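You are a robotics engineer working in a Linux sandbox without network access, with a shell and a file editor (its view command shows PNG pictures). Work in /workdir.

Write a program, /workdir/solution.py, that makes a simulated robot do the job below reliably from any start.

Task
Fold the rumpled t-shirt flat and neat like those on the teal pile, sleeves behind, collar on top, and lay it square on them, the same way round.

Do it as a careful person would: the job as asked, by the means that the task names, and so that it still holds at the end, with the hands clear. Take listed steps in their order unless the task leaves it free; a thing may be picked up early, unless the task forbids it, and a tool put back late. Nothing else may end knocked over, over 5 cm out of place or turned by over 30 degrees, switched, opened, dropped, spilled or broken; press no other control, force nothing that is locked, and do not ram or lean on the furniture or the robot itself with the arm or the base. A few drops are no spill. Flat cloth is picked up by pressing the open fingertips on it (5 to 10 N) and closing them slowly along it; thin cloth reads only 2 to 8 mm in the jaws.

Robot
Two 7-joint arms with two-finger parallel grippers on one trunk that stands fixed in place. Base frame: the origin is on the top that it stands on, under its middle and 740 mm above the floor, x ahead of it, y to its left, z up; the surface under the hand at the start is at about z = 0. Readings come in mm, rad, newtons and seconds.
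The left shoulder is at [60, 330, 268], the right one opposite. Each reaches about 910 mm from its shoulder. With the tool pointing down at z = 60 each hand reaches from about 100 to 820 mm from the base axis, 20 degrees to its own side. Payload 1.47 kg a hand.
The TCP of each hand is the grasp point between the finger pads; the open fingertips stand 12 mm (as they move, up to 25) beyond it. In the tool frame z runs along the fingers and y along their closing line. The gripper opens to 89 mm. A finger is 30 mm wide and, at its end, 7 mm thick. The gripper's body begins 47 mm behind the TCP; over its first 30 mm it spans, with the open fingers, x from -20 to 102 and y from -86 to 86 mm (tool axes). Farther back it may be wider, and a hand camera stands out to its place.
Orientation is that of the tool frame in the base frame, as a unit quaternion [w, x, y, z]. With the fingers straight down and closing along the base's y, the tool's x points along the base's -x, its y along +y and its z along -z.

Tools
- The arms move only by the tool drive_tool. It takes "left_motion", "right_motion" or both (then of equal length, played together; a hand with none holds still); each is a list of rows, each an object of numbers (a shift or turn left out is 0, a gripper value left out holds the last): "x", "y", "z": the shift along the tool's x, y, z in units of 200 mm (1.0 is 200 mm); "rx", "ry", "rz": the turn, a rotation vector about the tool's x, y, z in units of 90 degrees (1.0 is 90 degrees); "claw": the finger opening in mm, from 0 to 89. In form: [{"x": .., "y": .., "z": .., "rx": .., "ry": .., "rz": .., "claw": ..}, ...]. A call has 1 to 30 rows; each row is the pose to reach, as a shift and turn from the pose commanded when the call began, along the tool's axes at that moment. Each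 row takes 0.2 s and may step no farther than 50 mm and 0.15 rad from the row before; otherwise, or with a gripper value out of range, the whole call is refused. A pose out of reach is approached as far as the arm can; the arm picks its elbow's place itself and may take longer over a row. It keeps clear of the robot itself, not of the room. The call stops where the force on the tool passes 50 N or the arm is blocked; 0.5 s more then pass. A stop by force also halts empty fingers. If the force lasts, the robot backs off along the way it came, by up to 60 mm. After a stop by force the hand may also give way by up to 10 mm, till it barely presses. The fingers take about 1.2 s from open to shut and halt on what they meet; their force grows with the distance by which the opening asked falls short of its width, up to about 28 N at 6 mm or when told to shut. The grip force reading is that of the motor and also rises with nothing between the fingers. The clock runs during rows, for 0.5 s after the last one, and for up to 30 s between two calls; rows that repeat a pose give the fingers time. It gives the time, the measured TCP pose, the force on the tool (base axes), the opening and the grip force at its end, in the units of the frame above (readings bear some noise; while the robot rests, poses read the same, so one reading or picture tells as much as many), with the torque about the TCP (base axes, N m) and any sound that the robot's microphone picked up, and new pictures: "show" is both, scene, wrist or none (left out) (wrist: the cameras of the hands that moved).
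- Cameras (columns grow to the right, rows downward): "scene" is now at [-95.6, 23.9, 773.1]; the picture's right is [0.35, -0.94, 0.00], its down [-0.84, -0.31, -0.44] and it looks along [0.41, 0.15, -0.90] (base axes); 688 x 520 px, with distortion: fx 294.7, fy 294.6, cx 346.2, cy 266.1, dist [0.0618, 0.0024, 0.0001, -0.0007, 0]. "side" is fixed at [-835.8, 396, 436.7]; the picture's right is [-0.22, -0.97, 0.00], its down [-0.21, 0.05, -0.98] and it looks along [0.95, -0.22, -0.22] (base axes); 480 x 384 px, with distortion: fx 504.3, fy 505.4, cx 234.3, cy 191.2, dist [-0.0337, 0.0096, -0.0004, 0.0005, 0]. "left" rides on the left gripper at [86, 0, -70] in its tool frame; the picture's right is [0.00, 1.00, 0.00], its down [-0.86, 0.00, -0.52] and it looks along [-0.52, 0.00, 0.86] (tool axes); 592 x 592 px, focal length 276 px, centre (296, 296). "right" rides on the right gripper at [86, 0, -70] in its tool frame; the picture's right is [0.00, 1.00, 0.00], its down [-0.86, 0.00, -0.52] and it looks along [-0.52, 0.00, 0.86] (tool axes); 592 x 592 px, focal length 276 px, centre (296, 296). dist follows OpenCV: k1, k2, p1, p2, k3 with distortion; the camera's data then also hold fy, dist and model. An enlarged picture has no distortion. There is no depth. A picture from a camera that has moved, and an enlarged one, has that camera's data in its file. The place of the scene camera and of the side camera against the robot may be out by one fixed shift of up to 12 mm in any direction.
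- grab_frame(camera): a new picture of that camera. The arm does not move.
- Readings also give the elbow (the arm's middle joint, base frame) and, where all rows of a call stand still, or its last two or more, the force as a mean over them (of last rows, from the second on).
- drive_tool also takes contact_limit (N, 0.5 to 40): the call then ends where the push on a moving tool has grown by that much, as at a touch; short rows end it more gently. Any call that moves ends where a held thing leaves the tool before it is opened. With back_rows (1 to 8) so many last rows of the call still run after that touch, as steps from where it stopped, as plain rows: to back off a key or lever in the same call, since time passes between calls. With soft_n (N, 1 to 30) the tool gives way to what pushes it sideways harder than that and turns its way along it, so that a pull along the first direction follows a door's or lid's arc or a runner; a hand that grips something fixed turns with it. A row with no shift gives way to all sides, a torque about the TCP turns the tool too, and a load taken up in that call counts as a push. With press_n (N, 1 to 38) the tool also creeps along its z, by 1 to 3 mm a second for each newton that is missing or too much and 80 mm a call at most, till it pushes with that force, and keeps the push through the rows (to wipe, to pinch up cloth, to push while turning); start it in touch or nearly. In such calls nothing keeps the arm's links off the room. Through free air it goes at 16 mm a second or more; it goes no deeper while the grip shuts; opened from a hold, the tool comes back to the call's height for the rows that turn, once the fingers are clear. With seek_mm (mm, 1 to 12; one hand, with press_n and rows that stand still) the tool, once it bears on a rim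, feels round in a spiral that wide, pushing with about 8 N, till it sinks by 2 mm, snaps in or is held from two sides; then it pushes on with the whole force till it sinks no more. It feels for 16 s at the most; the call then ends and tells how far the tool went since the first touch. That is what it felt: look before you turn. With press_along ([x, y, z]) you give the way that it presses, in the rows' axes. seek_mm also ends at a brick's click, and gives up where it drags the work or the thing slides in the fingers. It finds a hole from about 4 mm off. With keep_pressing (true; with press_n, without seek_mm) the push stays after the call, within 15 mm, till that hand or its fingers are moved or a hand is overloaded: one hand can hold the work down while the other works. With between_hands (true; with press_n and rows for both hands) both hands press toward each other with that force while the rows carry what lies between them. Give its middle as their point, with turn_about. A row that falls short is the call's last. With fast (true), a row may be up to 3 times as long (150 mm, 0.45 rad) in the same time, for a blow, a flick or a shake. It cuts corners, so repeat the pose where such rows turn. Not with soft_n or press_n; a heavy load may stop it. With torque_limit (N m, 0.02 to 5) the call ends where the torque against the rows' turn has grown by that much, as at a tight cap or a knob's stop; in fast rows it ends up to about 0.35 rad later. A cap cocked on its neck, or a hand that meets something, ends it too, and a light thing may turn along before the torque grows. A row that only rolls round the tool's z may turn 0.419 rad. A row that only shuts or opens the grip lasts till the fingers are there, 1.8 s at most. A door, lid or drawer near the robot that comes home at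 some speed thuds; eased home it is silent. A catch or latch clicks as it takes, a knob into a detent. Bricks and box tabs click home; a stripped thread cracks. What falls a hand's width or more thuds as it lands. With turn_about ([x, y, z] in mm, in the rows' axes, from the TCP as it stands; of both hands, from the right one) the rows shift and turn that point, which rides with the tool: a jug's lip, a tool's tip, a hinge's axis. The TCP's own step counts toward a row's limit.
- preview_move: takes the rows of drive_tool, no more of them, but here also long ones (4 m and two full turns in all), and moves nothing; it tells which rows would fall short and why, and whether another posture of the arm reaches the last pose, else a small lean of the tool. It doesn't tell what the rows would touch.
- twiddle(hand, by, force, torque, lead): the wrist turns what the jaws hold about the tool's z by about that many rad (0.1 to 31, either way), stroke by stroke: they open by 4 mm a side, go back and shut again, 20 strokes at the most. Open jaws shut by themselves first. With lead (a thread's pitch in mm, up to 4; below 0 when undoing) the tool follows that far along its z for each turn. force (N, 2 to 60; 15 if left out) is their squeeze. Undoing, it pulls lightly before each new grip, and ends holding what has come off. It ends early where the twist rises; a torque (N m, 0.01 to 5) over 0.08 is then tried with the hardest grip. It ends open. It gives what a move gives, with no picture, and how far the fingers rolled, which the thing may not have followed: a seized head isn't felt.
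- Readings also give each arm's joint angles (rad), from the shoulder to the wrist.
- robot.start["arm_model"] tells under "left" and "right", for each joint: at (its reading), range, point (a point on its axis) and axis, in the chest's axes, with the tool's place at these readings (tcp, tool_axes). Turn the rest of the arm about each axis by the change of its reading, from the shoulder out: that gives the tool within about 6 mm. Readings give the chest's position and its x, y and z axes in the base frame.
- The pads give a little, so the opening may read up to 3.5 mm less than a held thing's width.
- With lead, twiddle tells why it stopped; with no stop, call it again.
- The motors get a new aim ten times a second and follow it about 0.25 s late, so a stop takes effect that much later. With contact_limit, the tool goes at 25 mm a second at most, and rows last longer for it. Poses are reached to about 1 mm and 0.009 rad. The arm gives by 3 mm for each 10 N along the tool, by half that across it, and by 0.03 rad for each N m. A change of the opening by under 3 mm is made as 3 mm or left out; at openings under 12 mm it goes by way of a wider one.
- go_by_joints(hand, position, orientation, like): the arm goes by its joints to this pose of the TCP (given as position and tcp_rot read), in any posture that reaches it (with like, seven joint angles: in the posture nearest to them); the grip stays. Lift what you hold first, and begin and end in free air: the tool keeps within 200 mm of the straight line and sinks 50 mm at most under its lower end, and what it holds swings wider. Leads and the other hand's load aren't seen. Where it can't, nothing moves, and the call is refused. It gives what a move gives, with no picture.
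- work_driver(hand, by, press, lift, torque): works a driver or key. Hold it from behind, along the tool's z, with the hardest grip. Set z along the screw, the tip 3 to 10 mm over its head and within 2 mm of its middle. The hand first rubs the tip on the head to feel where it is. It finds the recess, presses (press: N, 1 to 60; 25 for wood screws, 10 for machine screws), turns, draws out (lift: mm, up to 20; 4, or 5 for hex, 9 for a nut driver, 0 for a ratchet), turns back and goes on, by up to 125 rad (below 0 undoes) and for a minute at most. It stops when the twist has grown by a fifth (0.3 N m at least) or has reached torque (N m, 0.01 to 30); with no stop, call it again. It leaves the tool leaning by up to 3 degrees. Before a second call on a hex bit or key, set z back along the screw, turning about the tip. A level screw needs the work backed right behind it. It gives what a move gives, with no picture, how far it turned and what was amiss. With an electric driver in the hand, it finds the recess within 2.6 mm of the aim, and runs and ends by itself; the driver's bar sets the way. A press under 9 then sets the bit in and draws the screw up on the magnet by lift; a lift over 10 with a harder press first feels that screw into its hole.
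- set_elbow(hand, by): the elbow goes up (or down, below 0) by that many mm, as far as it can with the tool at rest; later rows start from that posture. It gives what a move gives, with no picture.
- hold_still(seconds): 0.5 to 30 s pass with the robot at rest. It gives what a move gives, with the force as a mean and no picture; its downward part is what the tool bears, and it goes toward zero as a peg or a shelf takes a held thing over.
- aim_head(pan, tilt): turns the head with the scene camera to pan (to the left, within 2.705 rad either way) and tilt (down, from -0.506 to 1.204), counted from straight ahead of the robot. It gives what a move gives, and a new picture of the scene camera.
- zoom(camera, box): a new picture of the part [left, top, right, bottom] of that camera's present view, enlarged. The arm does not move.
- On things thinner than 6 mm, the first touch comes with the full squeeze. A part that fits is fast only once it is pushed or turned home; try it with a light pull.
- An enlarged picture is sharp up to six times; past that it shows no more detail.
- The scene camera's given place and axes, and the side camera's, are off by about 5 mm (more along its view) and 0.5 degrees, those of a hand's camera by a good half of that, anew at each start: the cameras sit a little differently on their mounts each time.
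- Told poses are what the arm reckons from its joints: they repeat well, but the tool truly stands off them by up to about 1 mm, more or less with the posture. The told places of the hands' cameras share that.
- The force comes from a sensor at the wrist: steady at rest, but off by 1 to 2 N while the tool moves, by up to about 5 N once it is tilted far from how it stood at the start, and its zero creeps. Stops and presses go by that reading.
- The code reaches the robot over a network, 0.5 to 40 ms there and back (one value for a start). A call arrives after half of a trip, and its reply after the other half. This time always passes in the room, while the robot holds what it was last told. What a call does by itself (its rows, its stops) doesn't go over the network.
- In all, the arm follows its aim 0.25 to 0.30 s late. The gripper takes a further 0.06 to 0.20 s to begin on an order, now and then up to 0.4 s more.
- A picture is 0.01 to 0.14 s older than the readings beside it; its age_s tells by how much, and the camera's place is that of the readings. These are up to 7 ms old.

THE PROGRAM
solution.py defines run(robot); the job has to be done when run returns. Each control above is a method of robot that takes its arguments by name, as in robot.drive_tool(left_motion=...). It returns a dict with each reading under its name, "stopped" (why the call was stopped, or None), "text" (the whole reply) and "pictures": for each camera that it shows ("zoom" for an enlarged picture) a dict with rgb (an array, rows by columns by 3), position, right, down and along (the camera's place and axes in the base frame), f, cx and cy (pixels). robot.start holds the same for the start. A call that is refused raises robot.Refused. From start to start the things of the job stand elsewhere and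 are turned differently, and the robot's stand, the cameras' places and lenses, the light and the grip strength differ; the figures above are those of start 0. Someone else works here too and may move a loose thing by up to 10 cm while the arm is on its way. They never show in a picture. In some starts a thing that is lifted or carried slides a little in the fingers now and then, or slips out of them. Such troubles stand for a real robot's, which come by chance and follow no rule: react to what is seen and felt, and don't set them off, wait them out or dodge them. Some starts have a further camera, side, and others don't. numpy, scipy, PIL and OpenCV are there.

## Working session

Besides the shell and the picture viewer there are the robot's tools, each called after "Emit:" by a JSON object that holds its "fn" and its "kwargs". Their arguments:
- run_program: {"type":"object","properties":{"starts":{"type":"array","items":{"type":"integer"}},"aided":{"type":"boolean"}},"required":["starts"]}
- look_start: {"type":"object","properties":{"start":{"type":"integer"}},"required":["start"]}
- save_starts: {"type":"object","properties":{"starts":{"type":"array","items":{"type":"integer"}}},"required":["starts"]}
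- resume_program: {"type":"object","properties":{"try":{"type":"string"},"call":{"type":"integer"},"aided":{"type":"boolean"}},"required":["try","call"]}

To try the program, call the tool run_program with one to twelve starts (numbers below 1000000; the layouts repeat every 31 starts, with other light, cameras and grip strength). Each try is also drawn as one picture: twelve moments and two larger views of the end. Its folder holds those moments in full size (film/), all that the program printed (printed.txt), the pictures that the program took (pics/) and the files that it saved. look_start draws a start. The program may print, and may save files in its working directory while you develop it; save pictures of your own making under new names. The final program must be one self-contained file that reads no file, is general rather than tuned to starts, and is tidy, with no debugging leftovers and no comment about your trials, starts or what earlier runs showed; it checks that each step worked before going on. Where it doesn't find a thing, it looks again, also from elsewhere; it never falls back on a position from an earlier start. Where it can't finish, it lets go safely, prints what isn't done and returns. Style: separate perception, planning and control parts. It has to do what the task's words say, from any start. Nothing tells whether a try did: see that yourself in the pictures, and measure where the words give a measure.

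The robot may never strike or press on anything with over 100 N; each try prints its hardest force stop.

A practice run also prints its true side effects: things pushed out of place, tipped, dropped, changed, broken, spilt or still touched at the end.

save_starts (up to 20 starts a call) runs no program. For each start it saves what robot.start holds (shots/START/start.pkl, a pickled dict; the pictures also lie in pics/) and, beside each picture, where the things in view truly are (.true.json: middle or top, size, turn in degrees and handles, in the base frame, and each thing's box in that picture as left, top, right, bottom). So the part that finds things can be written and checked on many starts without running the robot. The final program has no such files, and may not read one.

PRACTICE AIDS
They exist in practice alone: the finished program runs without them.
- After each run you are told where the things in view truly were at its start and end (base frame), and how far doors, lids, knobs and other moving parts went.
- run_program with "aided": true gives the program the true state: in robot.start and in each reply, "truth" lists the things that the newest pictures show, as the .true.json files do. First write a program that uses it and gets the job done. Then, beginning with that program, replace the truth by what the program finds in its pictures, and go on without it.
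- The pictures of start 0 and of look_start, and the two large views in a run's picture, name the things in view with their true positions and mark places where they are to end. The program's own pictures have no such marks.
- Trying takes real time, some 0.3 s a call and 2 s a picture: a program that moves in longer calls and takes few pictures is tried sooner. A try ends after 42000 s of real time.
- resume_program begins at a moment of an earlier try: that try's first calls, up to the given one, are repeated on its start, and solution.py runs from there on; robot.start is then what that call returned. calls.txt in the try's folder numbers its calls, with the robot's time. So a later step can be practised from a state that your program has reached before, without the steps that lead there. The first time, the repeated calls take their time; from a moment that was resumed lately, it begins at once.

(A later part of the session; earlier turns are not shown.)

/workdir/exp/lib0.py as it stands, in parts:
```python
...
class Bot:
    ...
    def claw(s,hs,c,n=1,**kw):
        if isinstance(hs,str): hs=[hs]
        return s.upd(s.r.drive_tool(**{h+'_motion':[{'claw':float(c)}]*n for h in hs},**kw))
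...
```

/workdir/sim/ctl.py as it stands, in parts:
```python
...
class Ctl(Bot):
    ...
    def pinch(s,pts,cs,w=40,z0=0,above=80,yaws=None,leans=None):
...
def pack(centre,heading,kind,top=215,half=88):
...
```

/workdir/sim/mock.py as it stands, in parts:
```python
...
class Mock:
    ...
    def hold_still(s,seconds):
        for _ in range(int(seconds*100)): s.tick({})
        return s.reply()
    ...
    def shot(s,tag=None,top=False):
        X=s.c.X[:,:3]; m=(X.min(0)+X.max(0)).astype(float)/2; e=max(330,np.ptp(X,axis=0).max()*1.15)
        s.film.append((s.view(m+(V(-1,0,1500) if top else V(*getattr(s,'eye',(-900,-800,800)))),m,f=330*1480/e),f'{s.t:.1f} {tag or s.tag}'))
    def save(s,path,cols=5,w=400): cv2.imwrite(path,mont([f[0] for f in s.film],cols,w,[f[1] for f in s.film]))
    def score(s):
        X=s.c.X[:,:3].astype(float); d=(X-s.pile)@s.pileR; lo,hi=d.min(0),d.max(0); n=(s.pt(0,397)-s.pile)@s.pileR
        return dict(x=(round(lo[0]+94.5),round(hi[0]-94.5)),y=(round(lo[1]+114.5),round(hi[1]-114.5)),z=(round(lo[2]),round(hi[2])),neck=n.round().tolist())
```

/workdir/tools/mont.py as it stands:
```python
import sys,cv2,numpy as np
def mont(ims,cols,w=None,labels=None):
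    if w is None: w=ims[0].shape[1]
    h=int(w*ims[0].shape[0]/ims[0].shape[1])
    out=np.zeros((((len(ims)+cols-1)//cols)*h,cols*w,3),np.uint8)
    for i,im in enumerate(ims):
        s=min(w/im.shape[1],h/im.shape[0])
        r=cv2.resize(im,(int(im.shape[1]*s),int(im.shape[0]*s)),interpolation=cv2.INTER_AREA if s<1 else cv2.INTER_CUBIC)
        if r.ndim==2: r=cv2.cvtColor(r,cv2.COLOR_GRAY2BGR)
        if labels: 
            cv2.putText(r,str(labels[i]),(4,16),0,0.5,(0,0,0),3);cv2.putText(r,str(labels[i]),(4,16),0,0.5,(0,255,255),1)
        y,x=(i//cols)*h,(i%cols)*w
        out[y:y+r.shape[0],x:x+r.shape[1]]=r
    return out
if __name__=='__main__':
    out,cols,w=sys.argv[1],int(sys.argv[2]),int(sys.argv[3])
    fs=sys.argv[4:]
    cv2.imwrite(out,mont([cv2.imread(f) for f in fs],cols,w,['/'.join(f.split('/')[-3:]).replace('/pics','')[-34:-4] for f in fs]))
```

```bash
cd /workdir; cat exp/prim.py exp/prim2.py cmd/001.py cmd/002.py tools/geo.py; ls runs/008_start7 | head -80
```

```text
SG={'left':1,'right':-1}; OTHER={'left':'right','right':'left'}
def inward(h,pitch,az=0):
    s=SG[h]; return Rz(az)@rot([1,0,0],-s*(90-pitch))@down(-90*s)
def T(b,cam='scene'):
    rep=b.r.grab_frame(camera=cam); b.last.update({k:v for k,v in rep.items() if k!='stopped'}); t=shirt(rep)
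    if t is None: print('no truth'); return b.T
    print('   T',t['own_corners'],'neck',t['neck'],'open',t['lies_open'],'top',t['top_z'])
    b.T=t; return t
def snap(b,tag,cams=('scene',)):
    for c in cams:
        if c=='zoom': p=b.zoom('scene',[150,110,540,400])
        else: p=b.r.grab_frame(camera=c)['pictures'][c]
        b.n=getattr(b,'n',0)+1
        import pickle; pickle.dump((p,{k:v for k,v in b.last.items() if k not in('pictures','text')}),open(f'{b.n:03d}_{tag}_{c}.pkl','wb'))
        cv2.imwrite(f'{b.n:03d}_{tag}_{c}.png',p['rgb'][...,::-1])
def note(b,tag):
    l=b.last
    print(f"[{tag}] t={l['t']} real={time.time()-b.t0:.0f} L{l['left_position']} o{l['left_opening']} F{l['left_contact_force']} R{l['right_position']} o{l['right_opening']} F{l['right_contact_force']}")
_upd=Bot.upd
def upd2(s,rep):
    for line in rep.get('text','').split('\n'):
        if 'reach' in line or 'sound' in line or 'slid' in line or 'left the' in line: print('   !',line)
    return _upd(s,rep)
Bot.upd=upd2
def catch(b,h,p,pitch=25):
    R=inward(h,pitch); z=R[:,2]
    b.go(**{h:(p-z*70,R,80)}); snap(b,'precatch',(h,))
    b.go(**{h:[(p+z*5,R,80)]})
    b.claw(h,0); note(b,'caught'); snap(b,'caught',(h,))
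def swap(b,new,X=330,Z=700):
    old=OTHER[new]; s=SG[new]; pn,po=b.pos(new),b.pos(old)
    d=np.linalg.norm(pn-po); mid=(pn[2]+po[2])/2+40; w=min(0.4*d,200)
    b.go(**{new:(V(X,s*w,mid),inward(new,45)),old:(V(X,-s*w,mid),inward(old,45))},step=50)
    note(b,'level'); 
def ori(yaw,lean=(0,0)):
    l=np.array(lean,float); n=np.linalg.norm(l)
    return (rot([l[1],-l[0],0],n) if n>1e-6 else np.eye(3))@down(yaw)
YAW0={'left':270.,'right':90.}
def IN(h,pitch): return dict(yaw=YAW0[h],lean=(0,-SG[h]*(90-pitch)))
class B2(Bot):
    def __init__(s,robot):
        super().__init__(robot); s.par={}; s.kin={k:Kin(robot.start,k) for k in HANDS}
    def jgo(s,h,p,yaw,lean=(0,0)):
        goj(s,h,p,ori(yaw,lean)); s.par[h]=np.array([yaw,*lean],float)
    def mv(s,step=48,turn=8.0,**kw):
        goals={h:(kw.pop(h) if isinstance(kw[h],list) else [kw.pop(h)]) for h in HANDS if kw.get(h) is not None}
        for h in HANDS: kw.pop(h,None)
        cur={h:(s.pos(h),s.par[h]) for h in goals}; out={h:[] for h in goals}
        for k in range(max(len(g) for g in goals.values())):
            n=1; seg={}
            for h,g in goals.items():
                w=g[k] if k<len(g) else {}
                p=np.array(w.get('p',cur[h][0]),float); a=np.array([w.get('yaw',cur[h][1][0]),*w.get('lean',cur[h][1][1:])],float)
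                n=max(n,w.get('n',1),int(np.ceil(np.linalg.norm(p-cur[h][0])/w.get('step',step))),int(np.ceil(np.linalg.norm(a-cur[h][1])/turn))); seg[h]=(p,a,w.get('claw'))
            for h,(p,a,c) in seg.items():
                for i in range(1,n+1):
                    ai=cur[h][1]+(a-cur[h][1])*i/n
                    out[h].append((cur[h][0]+(p-cur[h][0])*i/n,ori(ai[0],ai[1:]),c))
                cur[h]=(p,a)
        for h in goals: s.par[h]=cur[h][1]
        r=s.play(out,**kw)
        for h in goals:
            e=np.linalg.norm(s.pos(h)-cur[h][0])
            if e>4: print('   short',h,round(e,1),cur[h][0].round(),s.last[h+'_joint angles'])
            if s.last[h+'_elbow'][0]<-70: print('   elbow',h,s.last[h+'_elbow'])
        return r
def pick_yaw(h,p,c,other=None):
    az=np.degrees(np.arctan2(p[1]-330*SG[h],p[0]-60)); a=np.degrees(np.arctan2(c[1],c[0]))-90
    best=None
    for k in range(-2,5):
        y=a+180*k
        if not az+18<y<az+342: continue
        cost=abs(y-az-180)/180
        if other is not None:
            d=np.array(other[:2])-p[:2]; cost+=2*(down(y)[:2,0]@d)/np.linalg.norm(d)
        if best is None or cost<best[0]: best=(cost,y)
    return best[1]
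def near_lean(h,p,lim=243):
    d=np.array(p[:2])-V(60,330*SG[h]); r=np.linalg.norm(d)
    return (0,0) if r>lim else tuple(-d/r*min(30,np.degrees((lim-r)/230)))
def pinch(b,pts,cs,w=40,mode='press',z0=0,above=90):
    hs=list(pts); g={}
    for h in hs:
        p=V(*pts[h][:2],0); o=pts[OTHER[h]] if len(hs)==2 else None
        y=pick_yaw(h,p,cs[h],o); cur=b.pos(h)
        g[h]=[dict(p=V(cur[0],cur[1],max(cur[2],above))),dict(p=p+V(0,0,z0+above),yaw=y,lean=near_lean(h,p),claw=w),dict(p=p+V(0,0,z0+(31 if mode=='press' else 23.5)),step=35)]
    b.mv(**g); note(b,'atpinch')
    if mode=='press':
        rows=[{'claw':float(w)}]*3+[{'claw':float(c)} for c in (w*.75,w*.5,w*.25,0)]
        b.upd(b.r.drive_tool(**{h+'_motion':rows for h in hs},press_n=7))
    else: b.claw(hs,0)
    note(b,'pinched'); snap(b,'pinched',hs)
def release(b,hs,w=45,up=90):
    b.claw(hs,w); b.mv(**{h:dict(p=b.pos(h)+V(0,0,up)) for h in hs})
def clear(b,yc=0):
    b.mv(**{h:dict(p=V(400,SG[h]*300+yc*0.5,260),yaw=YAW0[h],lean=(0,0)) for h in HANDS}); note(b,'clear')
    t=T(b); snap(b,'look',('scene','zoom','left','right')); return t
def frame(t):
    C=np.array(t['own_corners']); N=np.array(t['neck']); m=(C[0]+C[1])/2
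    u=(N-m)[:2]; L=np.linalg.norm(u); u/=L; v=V(u[1],-u[0])
    if v[0]<0: v=-v
    print('   frame L',round(L),'hem',np.linalg.norm(C[0]-C[1]).round(),'span',np.linalg.norm(C[2]-C[3]).round(),[((c-m)[:2]@np.array([v,u]).T).round().tolist() for c in C])
    return m[:2],u,v,L,C
def two(pa,pb):
    return ('left','right') if pa[1]>pb[1] else ('right','left')
def P3(p,z): return V(p[0],p[1],z)
def arc(p0,p1,hgt,z1,n=6):
    out=[]
    for k in range(1,n+1):
        a=np.pi*k/n; f=(1-np.cos(a))/2
        out.append(dict(p=P3(p0[:2]+(p1[:2]-p0[:2])*f,25+(z1-25)*f+hgt*np.sin(a))))
    return out
for f in ('lib0','kin','prim','prim2'): exec(open(f'/workdir/exp/{f}.py').read(),globals())
b=B2(robot); b.T=shirt(robot.start)
VAR={7:'SSa',38:'SSb',1:'SSa',19:'SSb',11:'HSover',42:'HSunder',73:'HSover',13:'HSunder',44:'HSover',75:'HSunder',30:'HSunder',61:'HSover'}[START]
MODE='press' if START%2 else 'pos'
print(VAR,MODE)
YC=110 if VAR[:2]=='SS' else 0
t=b.T; c=V(*t['centre']); S=V(*t['own_corners'][3]); tip=V(*t['corners'][0])
p=(S+tip)/2*0.85+c*0.15; d=(tip-c)[:2]; d/=np.linalg.norm(d)
A='left' if p[1]>0 else 'right'; B=OTHER[A]; s=SG[A]
b.jgo(B,V(400,-s*200,240),**IN(B,25))
b.jgo(A,P3(p,150),pick_yaw(A,p,V(-d[1],d[0])))
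b.head(0,0.9); note(b,'ready'); snap(b,'crumple',(A,))
pinch(b,{A:p},{A:V(-d[1],d[0])},w=50,mode=MODE,z0=3)
b.mv(**{A:[dict(p=P3(c,250)),dict(p=V(370,s*110,690),**IN(A,45))]}); b.upd(robot.hold_still(seconds=0.7)); note(b,'hung')
t=T(b); snap(b,'hang',('scene',A,B))
C=np.array(t['own_corners']); i=int(np.argmin(C[:,2])); print('lowest',i,C[i])
if C[i][2]<100: raise SystemExit
R=inward(B,25); z=R[:,2]; q=C[i]+V(0,0,12)
b.mv(**{B:[dict(p=q-z*70,claw=80),dict(p=q+z*5)]}); b.claw(B,0); note(b,'caught')
D=np.linalg.norm(b.pos(A)-b.pos(B)); w=(D+15)/2; print('D',D)
b.mv(**{h:[dict(p=V(400,YC+SG[h]*170,400),**IN(h,55)),dict(p=V(450,YC+SG[h]*w,330),**IN(h,80))] for h in HANDS}); note(b,'diag')
t=T(b); snap(b,'diag')
if min(b.last['left_opening'],b.last['right_opening'])<0.5: raise SystemExit
b.mv(**{h:[dict(p=V(470,YC+SG[h]*w,280)),dict(p=V(290 if YC else 265,YC+SG[h]*w,70),lean=(-10,0))] for h in HANDS}); note(b,'laid')
t=T(b); snap(b,'diaglaid',('scene','zoom'))
free=B if VAR[:2]=='SS' else A; keep=OTHER[free]
b.claw(free,45); b.mv(**{free:dict(p=b.pos(free)+V(30,0,90))})
t=T(b); snap(b,'released',('zoom',))
C=np.array(t['own_corners']); S2=C[2]; N=V(*t['neck']); dd=(S2-V(*t['centre']))[:2]; dd/=np.linalg.norm(dd)
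if VAR[:2]=='HS':
    b.mv(**{keep:dict(p=V(330,SG[keep]*330,120))}) if False else None
pinch(b,{free:S2[:2]-dd*15},{free:V(1,0)},mode=MODE)
span=440 if VAR[:2]=='SS' else 300
b.mv(**{h:[dict(p=P3(b.pos(h),200)),dict(p=V(450,YC+SG[h]*span*0.45,460),**IN(h,80)),dict(p=V(450,YC+SG[h]*span/2,460))] for h in HANDS})
b.upd(robot.hold_still(seconds=0.7)); note(b,'second')
t=T(b); snap(b,'second',('scene','left','right','side'))
if min(b.last['left_opening'],b.last['right_opening'])<0.5: raise SystemExit
if VAR[:2]=='SS':
    b.mv(**{h:[dict(p=V(590,YC+SG[h]*span/2,420)),dict(p=V(275,YC+SG[h]*span/2,60),lean=(-14,0)),dict(p=V(255,YC+SG[h]*span/2,32))] for h in HANDS})
else:
    b.mv(**{h:[dict(p=V(570,SG[h]*span/2,420)),dict(p=V(230,SG[h]*span/2,60),**IN(h,90)),dict(p=V(165,SG[h]*span/2,32),lean=(-15,0))] for h in HANDS})
note(b,'flat'); release(b,HANDS); b.head(0,1.1); t=clear(b,YC)
m,u,v,L,C=frame(t)
W=np.linalg.norm(C[0]-C[1])/2
def at(a,l): return m+v*a+u*l
if VAR=='SSa':
    if v[1]<0: v=-v
    SL={h:(C[2] if (C[2][1]>C[3][1])==(h=='left') else C[3])[:2] for h in HANDS}
    HM={h:(C[0] if (C[0][1]>C[1][1])==(h=='left') else C[1])[:2] for h in HANDS}
    def mir(p,h): a=(p-m)@v; return p-2*(a-SG[h]*88)*v
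    for h in HANDS:
        p=SL[h]-v*SG[h]*15-u*25; pinch(b,{h:p},{h:v},mode=MODE)
        b.mv(**{h:arc(p,mir(p,h)+v*SG[h]*10,75,36)}); release(b,[h]); b.mv(**{h:dict(p=V(400,SG[h]*300+55,220))})
    T(b); snap(b,'sleeves',('zoom',))
    P={h:HM[h]-v*SG[h]*8+u*20 for h in HANDS}; pinch(b,P,{h:v for h in HANDS},mode=MODE)
    b.mv(**{h:arc(P[h],mir(P[h],h)+v*SG[h]*35,35,31) for h in HANDS}); note(b,'hemin'); snap(b,'hemin',('zoom','left','right')); release(b,HANDS); clear(b,YC)
elif VAR=='SSb':
    HM={h:(C[0] if (C[0][1]>C[1][1])==(h=='left') else C[1])[:2] for h in HANDS}
    if v[1]<0: v=-v
    P={h:HM[h]-v*SG[h]*18+u*10 for h in HANDS}; pinch(b,P,{h:u for h in HANDS},mode=MODE)
    b.mv(**{h:[dict(p=V(480,YC+SG[h]*(W-18),250)),dict(p=V(450,YC+SG[h]*(W-15),480))] for h in HANDS}); b.upd(robot.hold_still(seconds=0.7))
    b.head(0,0.8); T(b); snap(b,'hemhold',('scene','side'))
    b.mv(**{h:[dict(p=V(590,YC+SG[h]*(W-15),420)),dict(p=V(260,YC+SG[h]*(W-15),60),lean=(-14,0)),dict(p=V(235,YC+SG[h]*(W-15),32))] for h in HANDS})
    release(b,HANDS); b.head(0,1.1); t=clear(b,YC); m,u,v,L,C=frame(t)
elif VAR=='HSover':
    for sd in (-1,1):
        Hc=max(C[:2],key=lambda q:sd*(q[:2]-m)@v)[:2]
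        p0=Hc-v*sd*8+u*20; p1=at(sd*(W+15),L-70)
        if p1[0]>480: p1=p1-v*(p1[0]-480)
        h0,h1=two(p0,p1); P={h0:p0,h1:p1}; pinch(b,P,{h:v for h in HANDS},mode=MODE)
        def mir(p): a=(p-m)@v; return p-2*(a-sd*88)*v
        b.mv(**{h0:arc(p0,mir(p0),45,32),h1:arc(p1,mir(p1),60,34)}); note(b,'over'); snap(b,'over',('zoom',))
        release(b,HANDS); clear(b)
else:
    for sd in (-1,1):
        p0=at(sd*88,18); p1=at(sd*88,L-22)
        h0,h1=two(p0,p1); P={h0:p0,h1:p1}; pinch(b,P,{h:v for h in HANDS},mode=MODE)
        b.mv(**{h:dict(p=P3(P[h]-v*sd*110,185)) for h in HANDS}); b.upd(robot.hold_still(seconds=0.5)); note(b,'up'); T(b); snap(b,'up',('scene','left','right'))
        b.mv(**{h:[dict(p=P3(P[h]-v*sd*15,50)),dict(p=P3(P[h]+v*sd*10,34))] for h in HANDS}); note(b,'under')
        release(b,HANDS); t=clear(b)
        N=V(*t['neck'])[:2]; m=N-u*L
if VAR[:2]=='HS':
    p=at(0,L-229); h='left' if u[1]<0 else 'right'
    pinch(b,{h:p},{h:u},mode=MODE,z0=3,w=50)
    b.mv(**{h:dict(p=P3(p+u*100,290))}); b.upd(robot.hold_still(seconds=0.5)); note(b,'up'); T(b); snap(b,'up',('scene','left','right'))
    b.mv(**{h:[dict(p=P3(p+u*230,260)),dict(p=P3(p+u*20,60)),dict(p=P3(p,38))]}); release(b,[h]); clear(b)
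import numpy as np,cv2,pickle,json
def project(cam,P):
    P=np.asarray(P,float)-np.asarray(cam['position'])
    x=P@np.asarray(cam['right']);y=P@np.asarray(cam['down']);z=P@np.asarray(cam['along'])
    zz=np.maximum(z,1e-3)
    x=x/zz;y=y/zz
    d=cam.get('dist')
    if d is not None:
        r2=np.minimum(x*x+y*y,50);k=1+d[0]*r2+d[1]*r2*r2+d[4]*r2**3
        x,y=x*k+2*d[2]*x*y+d[3]*(r2+2*x*x),y*k+d[2]*(r2+2*y*y)+2*d[3]*x*y
    u=cam['f']*x+cam['cx'];v=cam.get('fy',cam['f'])*y+cam['cy']
    u=np.where(z>1,u,-1e4);v=np.where(z>1,v,-1e4)
    return np.stack([u,v],-1)
def topdown(cam,z=0,x0=-400,x1=800,y0=-900,y1=900,res=2.0):
    xs=x1-(np.arange(int((x1-x0)/res))+.5)*res; ys=y1-(np.arange(int((y1-y0)/res))+.5)*res
    X,Y=np.meshgrid(xs,ys,indexing='ij')
    uv=project(cam,np.stack([X,Y,np.full_like(X,z)],-1)).astype(np.float32)-0.5
    return cv2.remap(np.ascontiguousarray(cam['rgb']),uv[...,0],uv[...,1],cv2.INTER_LINEAR)
def grid(im,x0=-400,x1=800,y0=-900,y1=900,res=2.0,step=100):
    im=im.copy()
    for x in range(int(np.ceil(x0/step))*step,x1+1,step):
        r=int((x1-x)/res); im[max(r,0):r+1]=im[max(r,0):r+1]//2+(127 if x%500==0 else 60)
        cv2.putText(im,str(x),(2,r-2),0,0.35,(255,255,0),1)
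    for y in range(int(np.ceil(y0/step))*step,y1+1,step):
        c=int((y1-y)/res); im[:,max(c,0):c+1]=im[:,max(c,0):c+1]//2+(127 if y%500==0 else 60)
        cv2.putText(im,str(y),(c+2,im.shape[0]-4),0,0.35,(255,255,0),1)
    return im
def loadpic(png):
    c=json.load(open(png[:-4]+'.json')); c['rgb']=cv2.imread(png)[...,::-1].copy(); return c
001_crumple_left.pkl
001_crumple_left.png
002_pinched_left.pkl
002_pinched_left.png
003_hang_scene.pkl
003_hang_scene.png
004_hang_left.pkl
004_hang_left.png
005_hang_right.pkl
005_hang_right.png
006_diag_scene.pkl
006_diag_scene.png
007_diaglaid_scene.pkl
007_diaglaid_scene.png
008_diaglaid_zoom.pkl
008_diaglaid_zoom.png
009_released_zoom.pkl
009_released_zoom.png
010_pinched_right.pkl
010_pinched_right.png
011_second_scene.pkl
011_second_scene.png
012_second_left.pkl
012_second_left.png
013_second_right.pkl
013_second_right.png
014_second_side.pkl
014_second_side.png
015_look_scene.pkl
015_look_scene.png
016_look_zoom.pkl
016_look_zoom.png
017_look_left.pkl
017_look_left.png
018_look_right.pkl
018_look_right.png
019_pinched_left.pkl
019_pinched_left.png
020_pinched_right.pkl
020_pinched_right.png
021_sleeves_zoom.pkl
021_sleeves_zoom.png
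022_pinched_left.pkl
022_pinched_left.png
023_pinched_right.pkl
023_pinched_right.png
024_hemin_zoom.pkl
024_hemin_zoom.png
025_hemin_left.pkl
025_hemin_left.png
026_hemin_right.pkl
026_hemin_right.png
027_look_scene.pkl
027_look_scene.png
028_look_zoom.pkl
028_look_zoom.png
029_look_left.pkl
029_look_left.png
030_look_right.pkl
030_look_right.png
calls.txt
film
film.png
log.txt
pics
printed.txt
solution.py
state
```

View /workdir/start0/pics/000_scene.png

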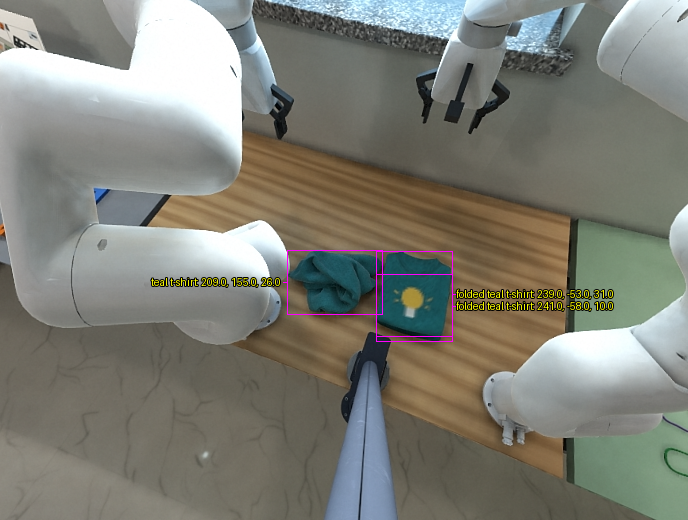

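```bash
cd /workdir; cat runs/008_start7/log.txt | cut -c1-220; python3 tools/mont.py view/a.png 4 480 runs/008_start7/0{03,06,08,11,14,16,21,24,28}*.png runs/008_start38/*look_zoom.png runs/008_start38/*hemhold*.png
```

```text
SSa press
   truth {'centre': [213.0, 123.0, 26.0], 'corners': [[301.0, 21.0, 7.0], [260.0, 228.0, 8.0], [107.0, 171.0, 5.0], [142.0, 52.0, 31.0]], 'top_z': 73.0, 'own_corners': [[230.0, 115.0, 1.0], [203.0, 176.0, 1.0], [185.0, 2
[ready] t=9.4 real=38 L[275.2, 45.7, 150.0] o88.8 F[0.2, 0.0, 0.2] R[399.9, -200.2, 240.3] o88.8 F[-0.7, -0.1, 0.4]
[atpinch] t=11.0 real=66 L[274.4, 46.4, 33.9] o49.9 F[0.0, 0.4, -0.2] R[399.9, -200.2, 240.4] o88.8 F[-0.6, -0.2, 0.5]
[pinched] t=14.7 real=258 L[275.6, 44.7, 27.3] o7.2 F[1.2, 0.3, 6.5] R[399.9, -200.2, 240.4] o88.8 F[-0.7, -0.2, 0.6]
   short left 4.1 [370. 110. 690.] [0.361, -0.112, -0.225, 1.025, 0.819, 1.951, 2.126]
[hung] t=21.5 real=536 L[367.5, 108.2, 686.6] o7.2 F[0.0, 0.0, -0.7] R[399.9, -200.0, 240.2] o88.8 F[-0.4, -0.1, 0.4]
   T [[366.0, 144.0, 441.0], [402.0, 20.0, 290.0], [348.0, 14.0, 288.0], [367.0, 90.0, 671.0]] neck [328.0, 87.0, 491.0] open 0.12 top 697.0
lowest 2 [348.  14. 288.]
[caught] t=30.5 real=822 L[367.5, 108.2, 686.6] o7.2 F[0.0, 0.1, -0.5] R[347.6, 18.6, 297.0] o4.3 F[-0.3, 0.1, 0.5]
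D 400.26532450363476
[diag] t=33.3 real=912 L[450.2, 317.1, 330.5] o7.2 F[-0.2, -0.3, -0.2] R[450.8, -97.9, 330.1] o4.0 F[-0.7, 0.4, -0.4]
   T [[474.0, 304.0, 56.0], [457.0, 11.0, 15.0], [449.0, -104.0, 325.0], [450.0, 311.0, 307.0]] neck [446.0, 113.0, 217.0] open 0.17 top 346.0
[laid] t=36.3 real=1018 L[290.7, 318.4, 69.7] o7.2 F[0.0, 0.0, 0.2] R[290.4, -96.9, 69.9] o4.0 F[-0.3, 0.2, 0.1]
   T [[469.0, 311.0, 2.0], [464.0, 21.0, 1.0], [288.0, -103.0, 66.0], [286.0, 317.0, 45.0]] neck [324.0, 121.0, 2.0] open 0.54 top 83.0
   T [[469.0, 311.0, 2.0], [464.0, 21.0, 1.0], [259.0, -98.0, 1.0], [285.0, 317.0, 45.0]] neck [325.0, 124.0, 2.0] open 0.58 top 75.0
[atpinch] t=45.2 real=1311 L[290.6, 318.4, 69.7] o7.2 F[0.0, -0.1, 0.1] R[264.9, -83.2, 31.5] o39.6 F[-0.3, 0.0, 0.2]
[pinched] t=52.4 real=1499 L[290.7, 318.4, 69.7] o7.2 F[0.1, -0.1, 0.2] R[266.5, -82.1, 27.0] o4.3 F[1.1, -0.3, 6.4]
   short left 6.8 [450. 330. 460.] [0.166, -0.197, -0.225, 1.583, 0.141, 1.766, 1.534]
   short right 8.7 [ 450. -110.  460.] [-0.18, -0.108, 0.56, 1.504, 0.234, 1.658, 1.962]
[second] t=59.9 real=1684 L[450.6, 323.0, 459.7] o7.2 F[0.6, -12.5, -0.5] R[446.9, -103.1, 457.6] o4.3 F[-0.8, 12.6, 0.0]
   T [[469.0, 276.0, 193.0], [463.0, -14.0, 164.0], [447.0, -90.0, 436.0], [450.0, 317.0, 436.0]] neck [448.0, 93.0, 370.0] open 0.12 top 461.0
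   short left 5.9 [255. 330.  32.] [0.147, -0.309, -0.202, 2.985, -0.098, 0.705, 1.628]
   short right 7.6 [ 255. -110.   32.] [-0.045, -0.052, 0.799, 2.712, 0.346, 0.656, 2.032]
[flat] t=63.6 real=1795 L[258.3, 334.8, 33.0] o6.8 F[1.3, -23.4, 1.3] R[261.5, -110.5, 36.0] o4.8 F[-1.2, 23.0, 2.8]
   ! right hand out of reach, approached as far as the arm can: row 1 (row 1: the arm can't take that pose from this posture; short by 0.0 mm and 0.052 rad)
   short left 8.4 [259. 332. 124.] [0.113, -0.644, -0.157, 2.889, -0.108, 1.143, 1.62]
   elbow left [-73.0, 353.0, 533.2]
   short right 22.1 [ 264. -103.  129.] [0.01, -0.407, 0.693, 2.653, 0.461, 1.065, 1.929]
   truth {'centre': [314.0, 22.0, 12.0], 'corners': [[483.0, -31.0, 8.0], [382.0, 260.0, 3.0], [152.0, 140.0, 16.0], [243.0, -139.0, 6.0]], 'top_z': 56.0, 'own_corners': [[382.0, 260.0, 3.0], [475.0, -30.0, 2.0], [245.0,
[clear] t=71.3 real=1884 L[399.8, 356.1, 260.0] o44.9 F[0.2, -0.1, -0.1] R[399.0, -244.5, 259.9] o44.9 F[-0.1, 0.4, 0.1]
   T [[382.0, 260.0, 3.0], [475.0, -30.0, 2.0], [245.0, -117.0, 13.0], [189.0, 129.0, 1.0]] neck [327.0, -10.0, 2.0] open 0.52 top 56.0
   frame L 161 hem 305.0 span 253.0 [[-128.0, -83.0], [128.0, 83.0], [4.0, 296.0], [-195.0, 140.0]]
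[atpinch] t=78.8 real=1909 L[217.1, 138.9, 31.4] o40.0 F[0.1, -0.1, 0.2] R[399.1, -244.4, 260.0] o44.9 F[-0.3, 0.0, 0.0]
[pinched] t=81.9 real=1960 L[217.3, 138.1, 28.6] o3.1 F[-1.3, 1.0, 7.1] R[399.0, -244.6, 260.0] o44.9 F[-0.4, 0.0, 0.0]
[atpinch] t=93.9 real=2078 L[400.8, 354.5, 218.8] o44.4 F[0.1, -0.2, 0.0] R[250.9, -88.8, 30.5] o39.6 F[-0.6, 0.7, 0.1]
[pinched] t=97.0 real=2140 L[400.8, 354.5, 218.8] o44.4 F[0.0, -0.2, 0.1] R[252.3, -88.6, 26.7] o0.0 F[-0.7, -1.3, 9.5]
   T [[406.0, 250.0, 14.0], [475.0, -30.0, 2.0], [229.0, -107.0, 11.0], [312.0, 26.0, 13.0]] neck [314.0, 2.0, 2.0] open 0.41 top 61.0
[atpinch] t=110.3 real=2201 L[375.6, 239.6, 31.0] o39.6 F[0.3, -0.1, 0.2] R[455.4, -40.0, 30.0] o40.0 F[-0.4, 0.3, 0.8]
[pinched] t=114.0 real=2280 L[379.0, 238.3, 28.4] o1.9 F[1.7, -0.5, 7.6] R[456.1, -38.6, 29.4] o4.0 F[-1.0, 0.7, 7.0]
[hemin] t=115.8 real=2323 L[395.7, 222.8, 29.4] o1.9 F[-0.4, 0.0, 5.1] R[434.9, -24.0, 29.9] o4.0 F[-0.2, -0.2, 5.7]
[clear] t=123.5 real=2405 L[399.8, 355.0, 260.0] o44.9 F[0.0, 0.0, 0.0] R[400.4, -244.9, 260.6] o44.9 F[-0.3, 0.2, 0.1]
   T [[429.0, 241.0, 13.0], [463.0, -19.0, 1.0], [229.0, -107.0, 11.0], [313.0, 29.0, 13.0]] neck [314.0, 1.0, 2.0] open 0.4 top 61.0[ WARN:0@0.118] global loadsave.cpp:275 findDecoder imread_('runs/008_start38/*look_zoom.png'): can't open/read file: check file path/integrity
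[ WARN:0@0.119] global loadsave.cpp:275 findDecoder imread_('runs/008_start38/*hemhold*.png'): can't open/read file: check file path/integrity
Traceback (most recent call last):
  File "/workdir/tools/mont.py", line 18, in <module>
    cv2.imwrite(out,mont([cv2.imread(f) for f in fs],cols,w,['/'.join(f.split('/')[-3:]).replace('/pics','')[-34:-4] for f in fs]))
                    ~~~~^^^^^^^^^^^^^^^^^^^^^^^^^^^^^^^^^^^^^^^^^^^^^^^^^^^^^^^^^^^^^^^^^^^^^^^^^^^^^^^^^^^^^^^^^^^^^^^^^^^^^^^^^^
  File "/workdir/tools/mont.py", line 7, in mont
    s=min(w/im.shape[1],h/im.shape[0])
            ^^^^^^^^
AttributeError: 'NoneType' object has no attribute 'shape'
```

View /workdir/view/a.png

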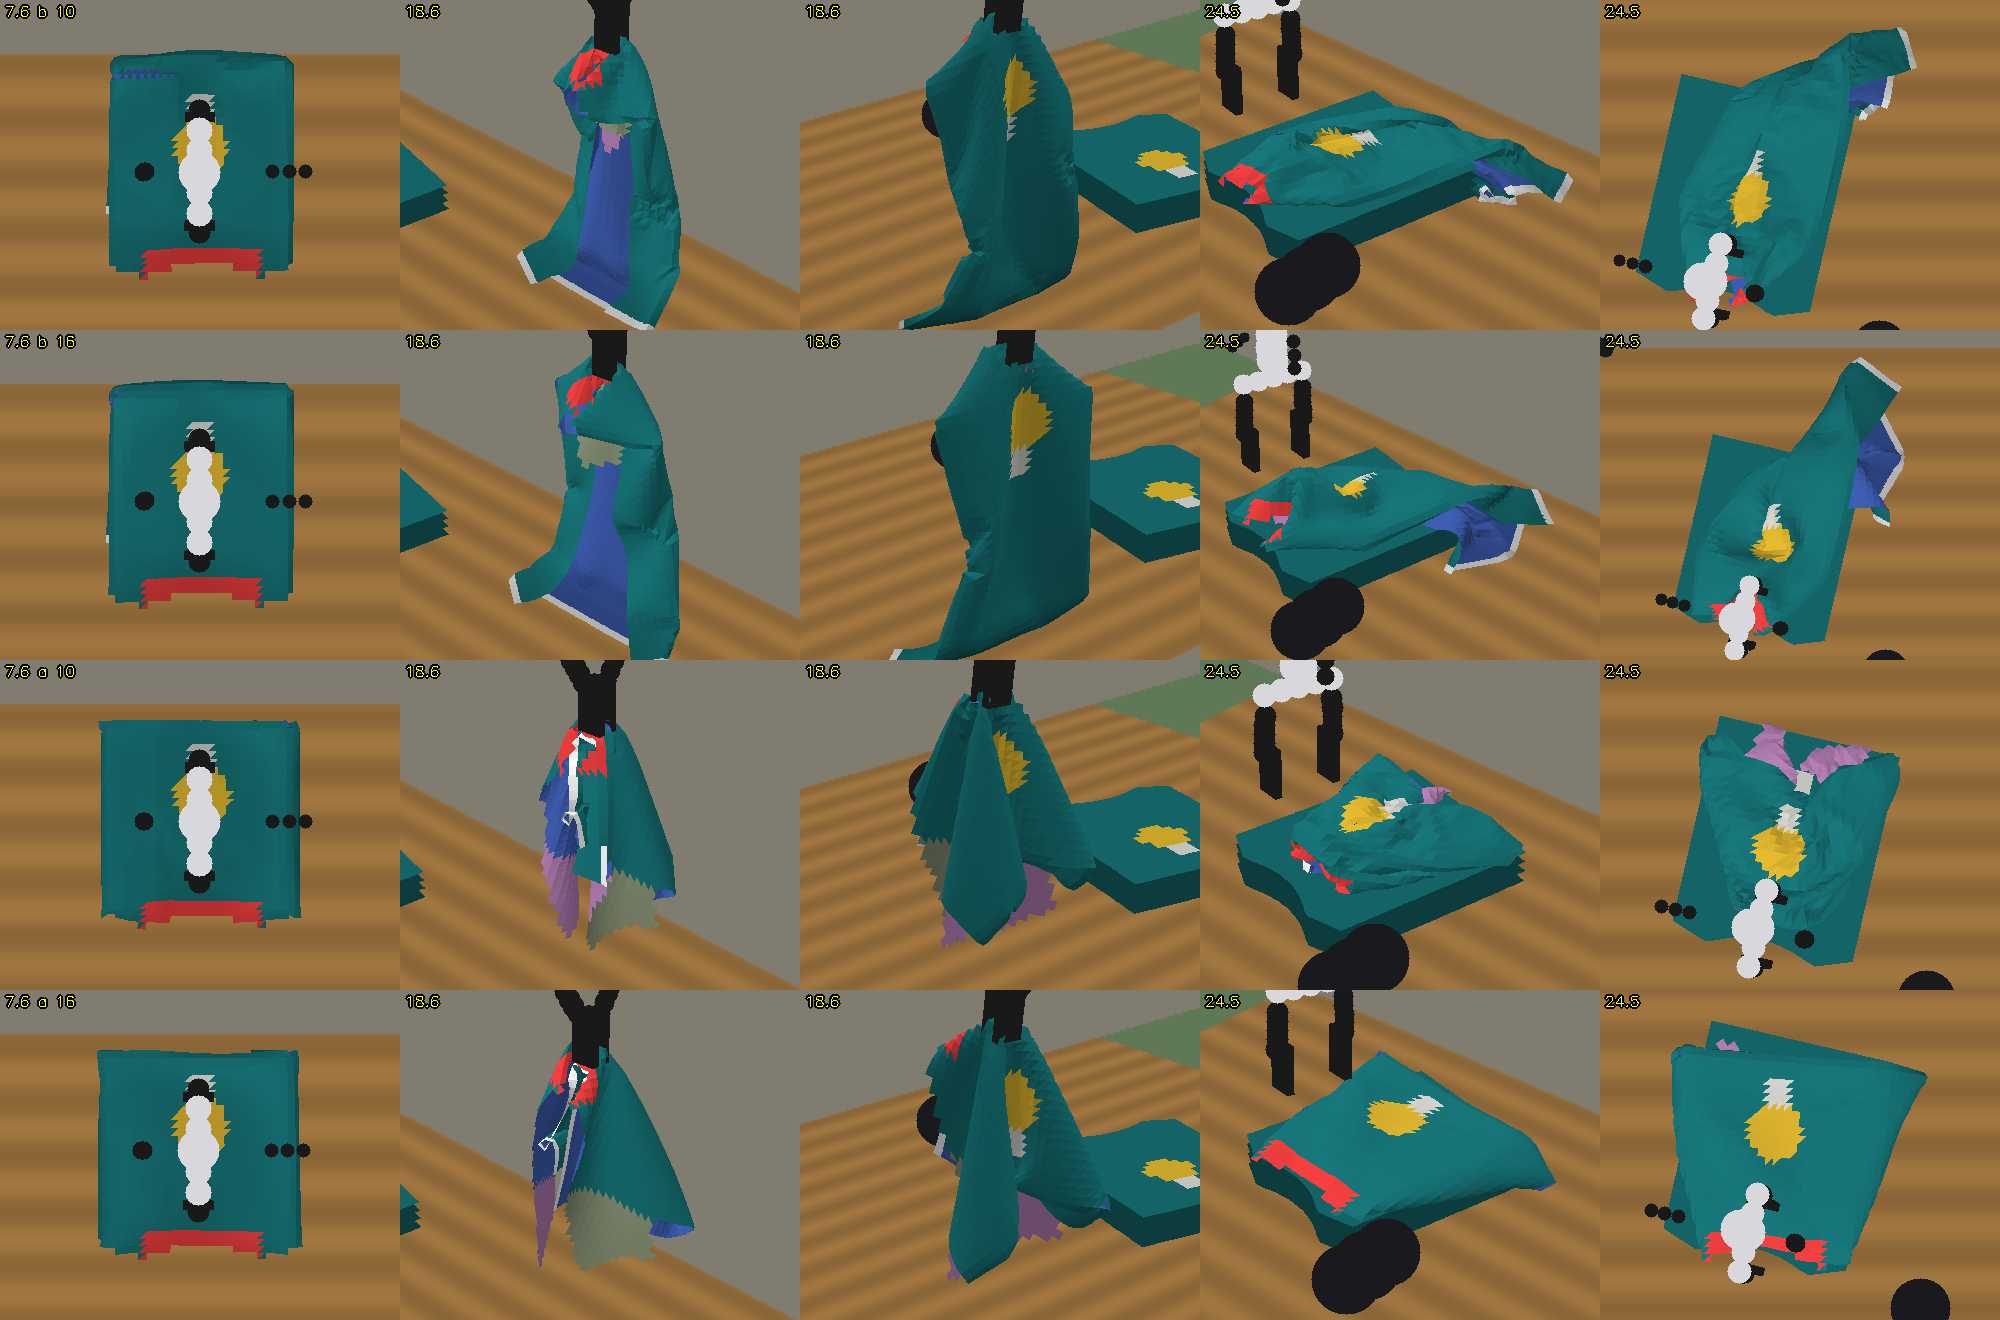

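```bash
cd /workdir; python3 tools/mont.py view/a.png 4 480 runs/008_start7/0{03,06,08,11,14,16,21,24,28}*.png; for d in runs/008_*; do echo $d $(head -1 $d/log.txt) $(ls $d/*.png | wc -l) $(tail -1 $d/log.txt | cut -c1-100); done
```

```text
runs/008_start1 SSa press 15
runs/008_start11 HSover press 11
runs/008_start13 HSunder press 11
runs/008_start19 SSb press 15 T [[405.0, 10.0, 176.0], [379.0, -33.0, 237.0], [401.0, -41.0, 342.0], [443.0, -37.0, 25.0]] neck
runs/008_start30 HSunder pos 2
runs/008_start38 SSb pos 15
runs/008_start42 HSunder pos 11
runs/008_start44 HSover pos 11
runs/008_start61 HSover press 2
runs/008_start7 SSa press 31 T [[429.0, 241.0, 13.0], [463.0, -19.0, 1.0], [229.0, -107.0, 11.0], [313.0, 29.0, 13.0]] neck [3
runs/008_start73 HSover press 11
runs/008_start75 HSunder press 11
```

View /workdir/view/a.png

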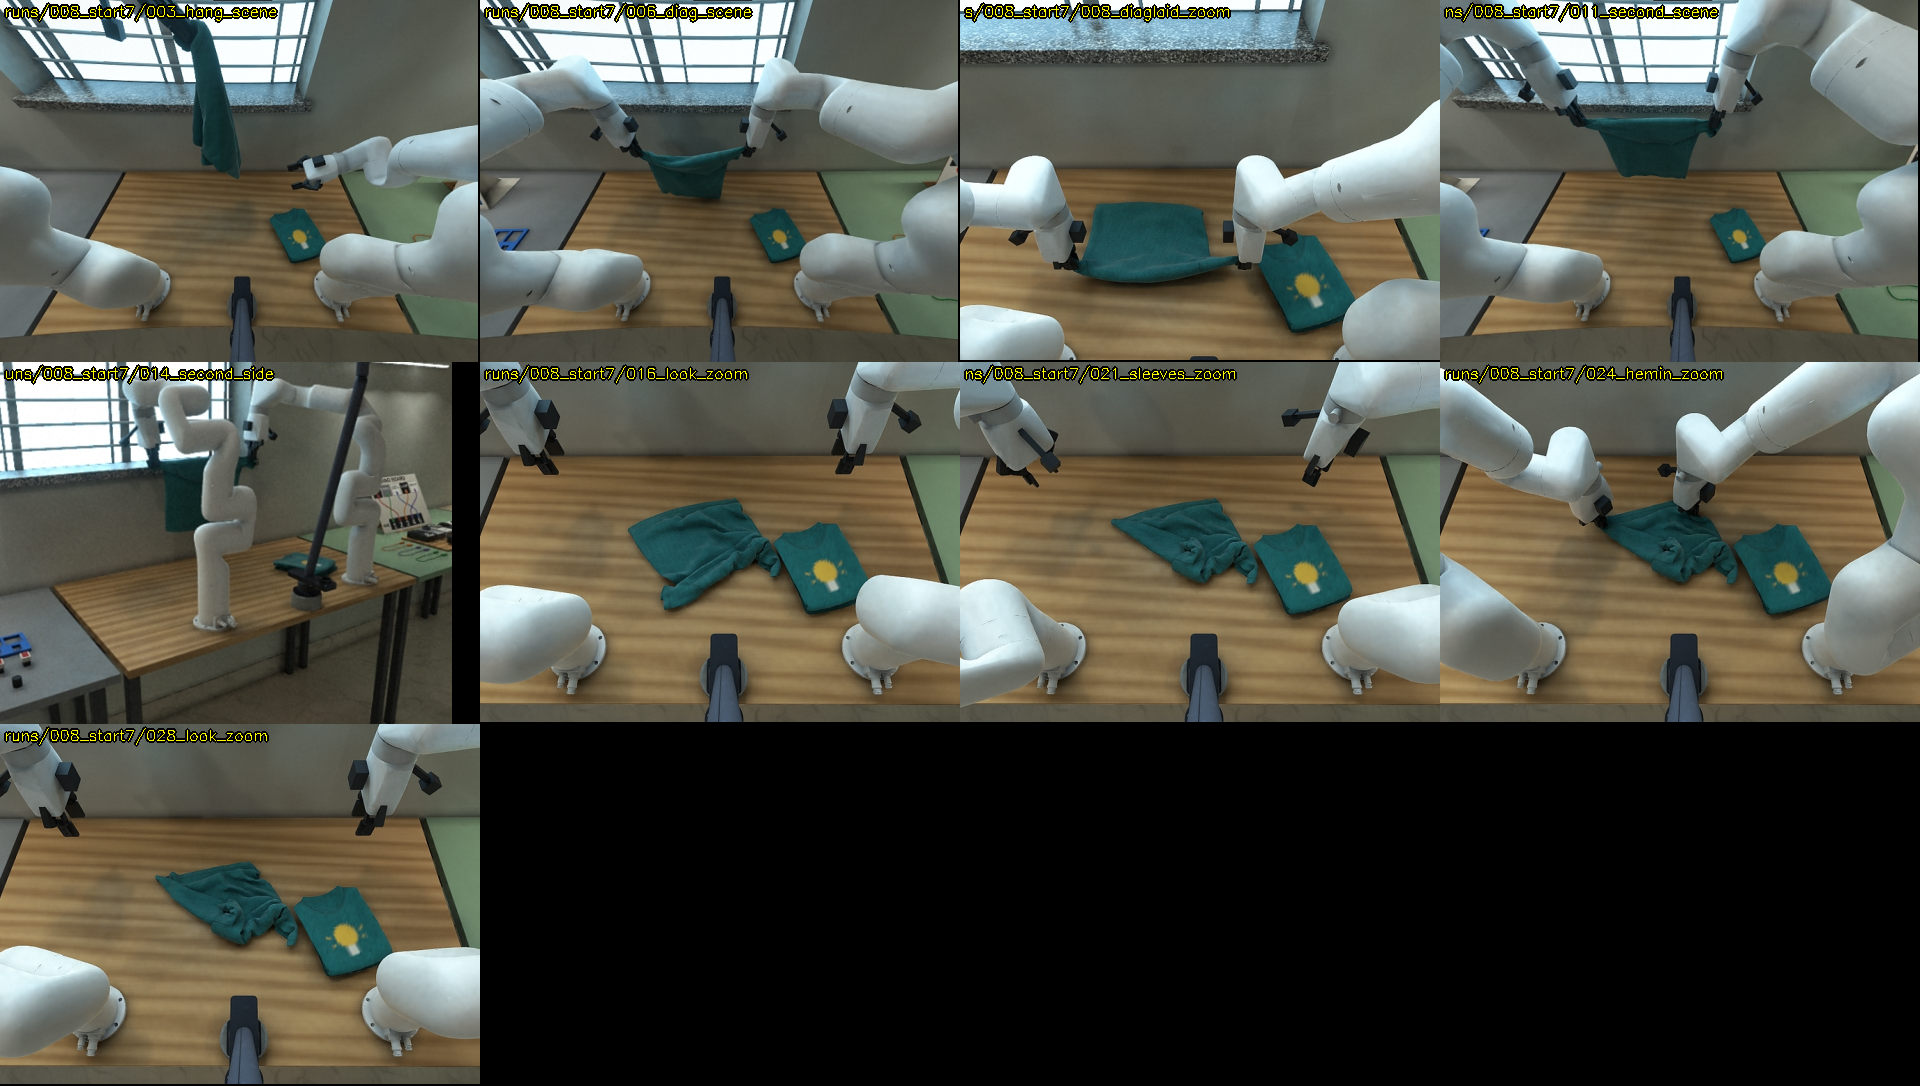

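```bash
cd /workdir/sim; cat > s3.py <<'E'
import sys,time; from mock import *; from ctl import *
film=[]
for lg,a,sp in((10,95,0),(13,95,0),(16,95,0),(13,95,25)):
    m=Mock(25,state=pack((310,-200),180,'half',top=222),lg=lg); m.pile=V(320,130,0); m.pileR=Rz(90); b=Ctl(m); m.still=0; m.hold_still(1)
    b.jgo('left',V(420,0,300),180); b.jgo('right',V(250,-300,200),180); m.shot(f'{lg}',True)
    P={'left':m.pt(-a,212+sp),'right':m.pt(-a,358-sp*.4)}
    if P['left'][1]>-200: P={'left':m.pt(a,212+sp),'right':m.pt(a,358-sp*.4)}
    print(P); m.warn=lambda *a:None
    b.pinch(P,{h:V(0,1) for h in HANDS},w=45,yaws={'left':180,'right':180},leans={'left':V(-8,-15),'right':V(-25,0)}); print(b.last['left_opening'],b.last['right_opening'])
    X={h:b.pos(h)[0]+10 for h in HANDS}; yc=130; z0=42+24
    def W(v,z,**k): b.mv(**{h:dict(p=V(X[h],yc-v,z0+z),**k) for h in HANDS})
    b.mv(**{h:dict(p=V(X[h],-150,250)) for h in HANDS}); W(100,385,lean=(0,0)); m.hold_still(1); m.eye=(900,-800,400); m.shot()
    W(75,360); W(-108,185); m.eye=(-900,-200,300); m.shot(); W(0,105,lean=(0,15)); m.shot(); W(100,8,lean=(0,35)); 
    b.claw(HANDS,25); b.mv(**{h:dict(p=b.pos(h)-b.R(h)[:,2]*70) for h in HANDS}); b.mv(**{h:dict(p=b.pos(h)+V(0,-150,100)) for h in HANDS})
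    m.eye=(900,-600,600); m.shot(); m.shot('',True); print(m.score()); film+=m.film
m.film=film; m.save('/workdir/view/a.png',6,330)
E
time python3 s3.py
```

```text
   MOCK t=5.9 right elbow back -105
{'left': array([ 394.77700806, -297.97009277,    6.93308306]), 'right': array([ 243.15061951, -300.19067383,    4.99979019])}
6.0 4.5
{'x': (-2, 0), 'y': (-9, -13), 'z': (40, 73), 'neck': [4.0, 85.0, 44.0]}
   MOCK t=5.9 right elbow back -105
{'left': array([ 394.82830811, -298.22946167,    6.80964899]), 'right': array([ 243.1053772 , -300.21350098,    5.02429533])}
5.8 4.5
{'x': (-2, 3), 'y': (-10, -13), 'z': (34, 65), 'neck': [7.0, 85.0, 44.0]}
   MOCK t=5.9 right elbow back -105
{'left': array([ 394.69491577, -298.44519043,    7.92598152]), 'right': array([ 243.03239441, -300.21469116,    5.05849504])}
5.8 4.5
{'x': (-11, 5), 'y': (-12, -11), 'z': (28, 66), 'neck': [10.0, 87.0, 44.0]}
   MOCK t=5.9 right elbow back -105
{'left': array([ 370.95904541, -298.95175171,    6.23674154]), 'right': array([ 259.11712646, -300.1496582 ,    4.99914885])}
5.7 5.2
{'x': (-3, 2), 'y': (-2, -10), 'z': (44, 70), 'neck': [5.0, 89.0, 44.0]}
real	0m36.112s
user	0m36.057s
sys	0m0.116s
```

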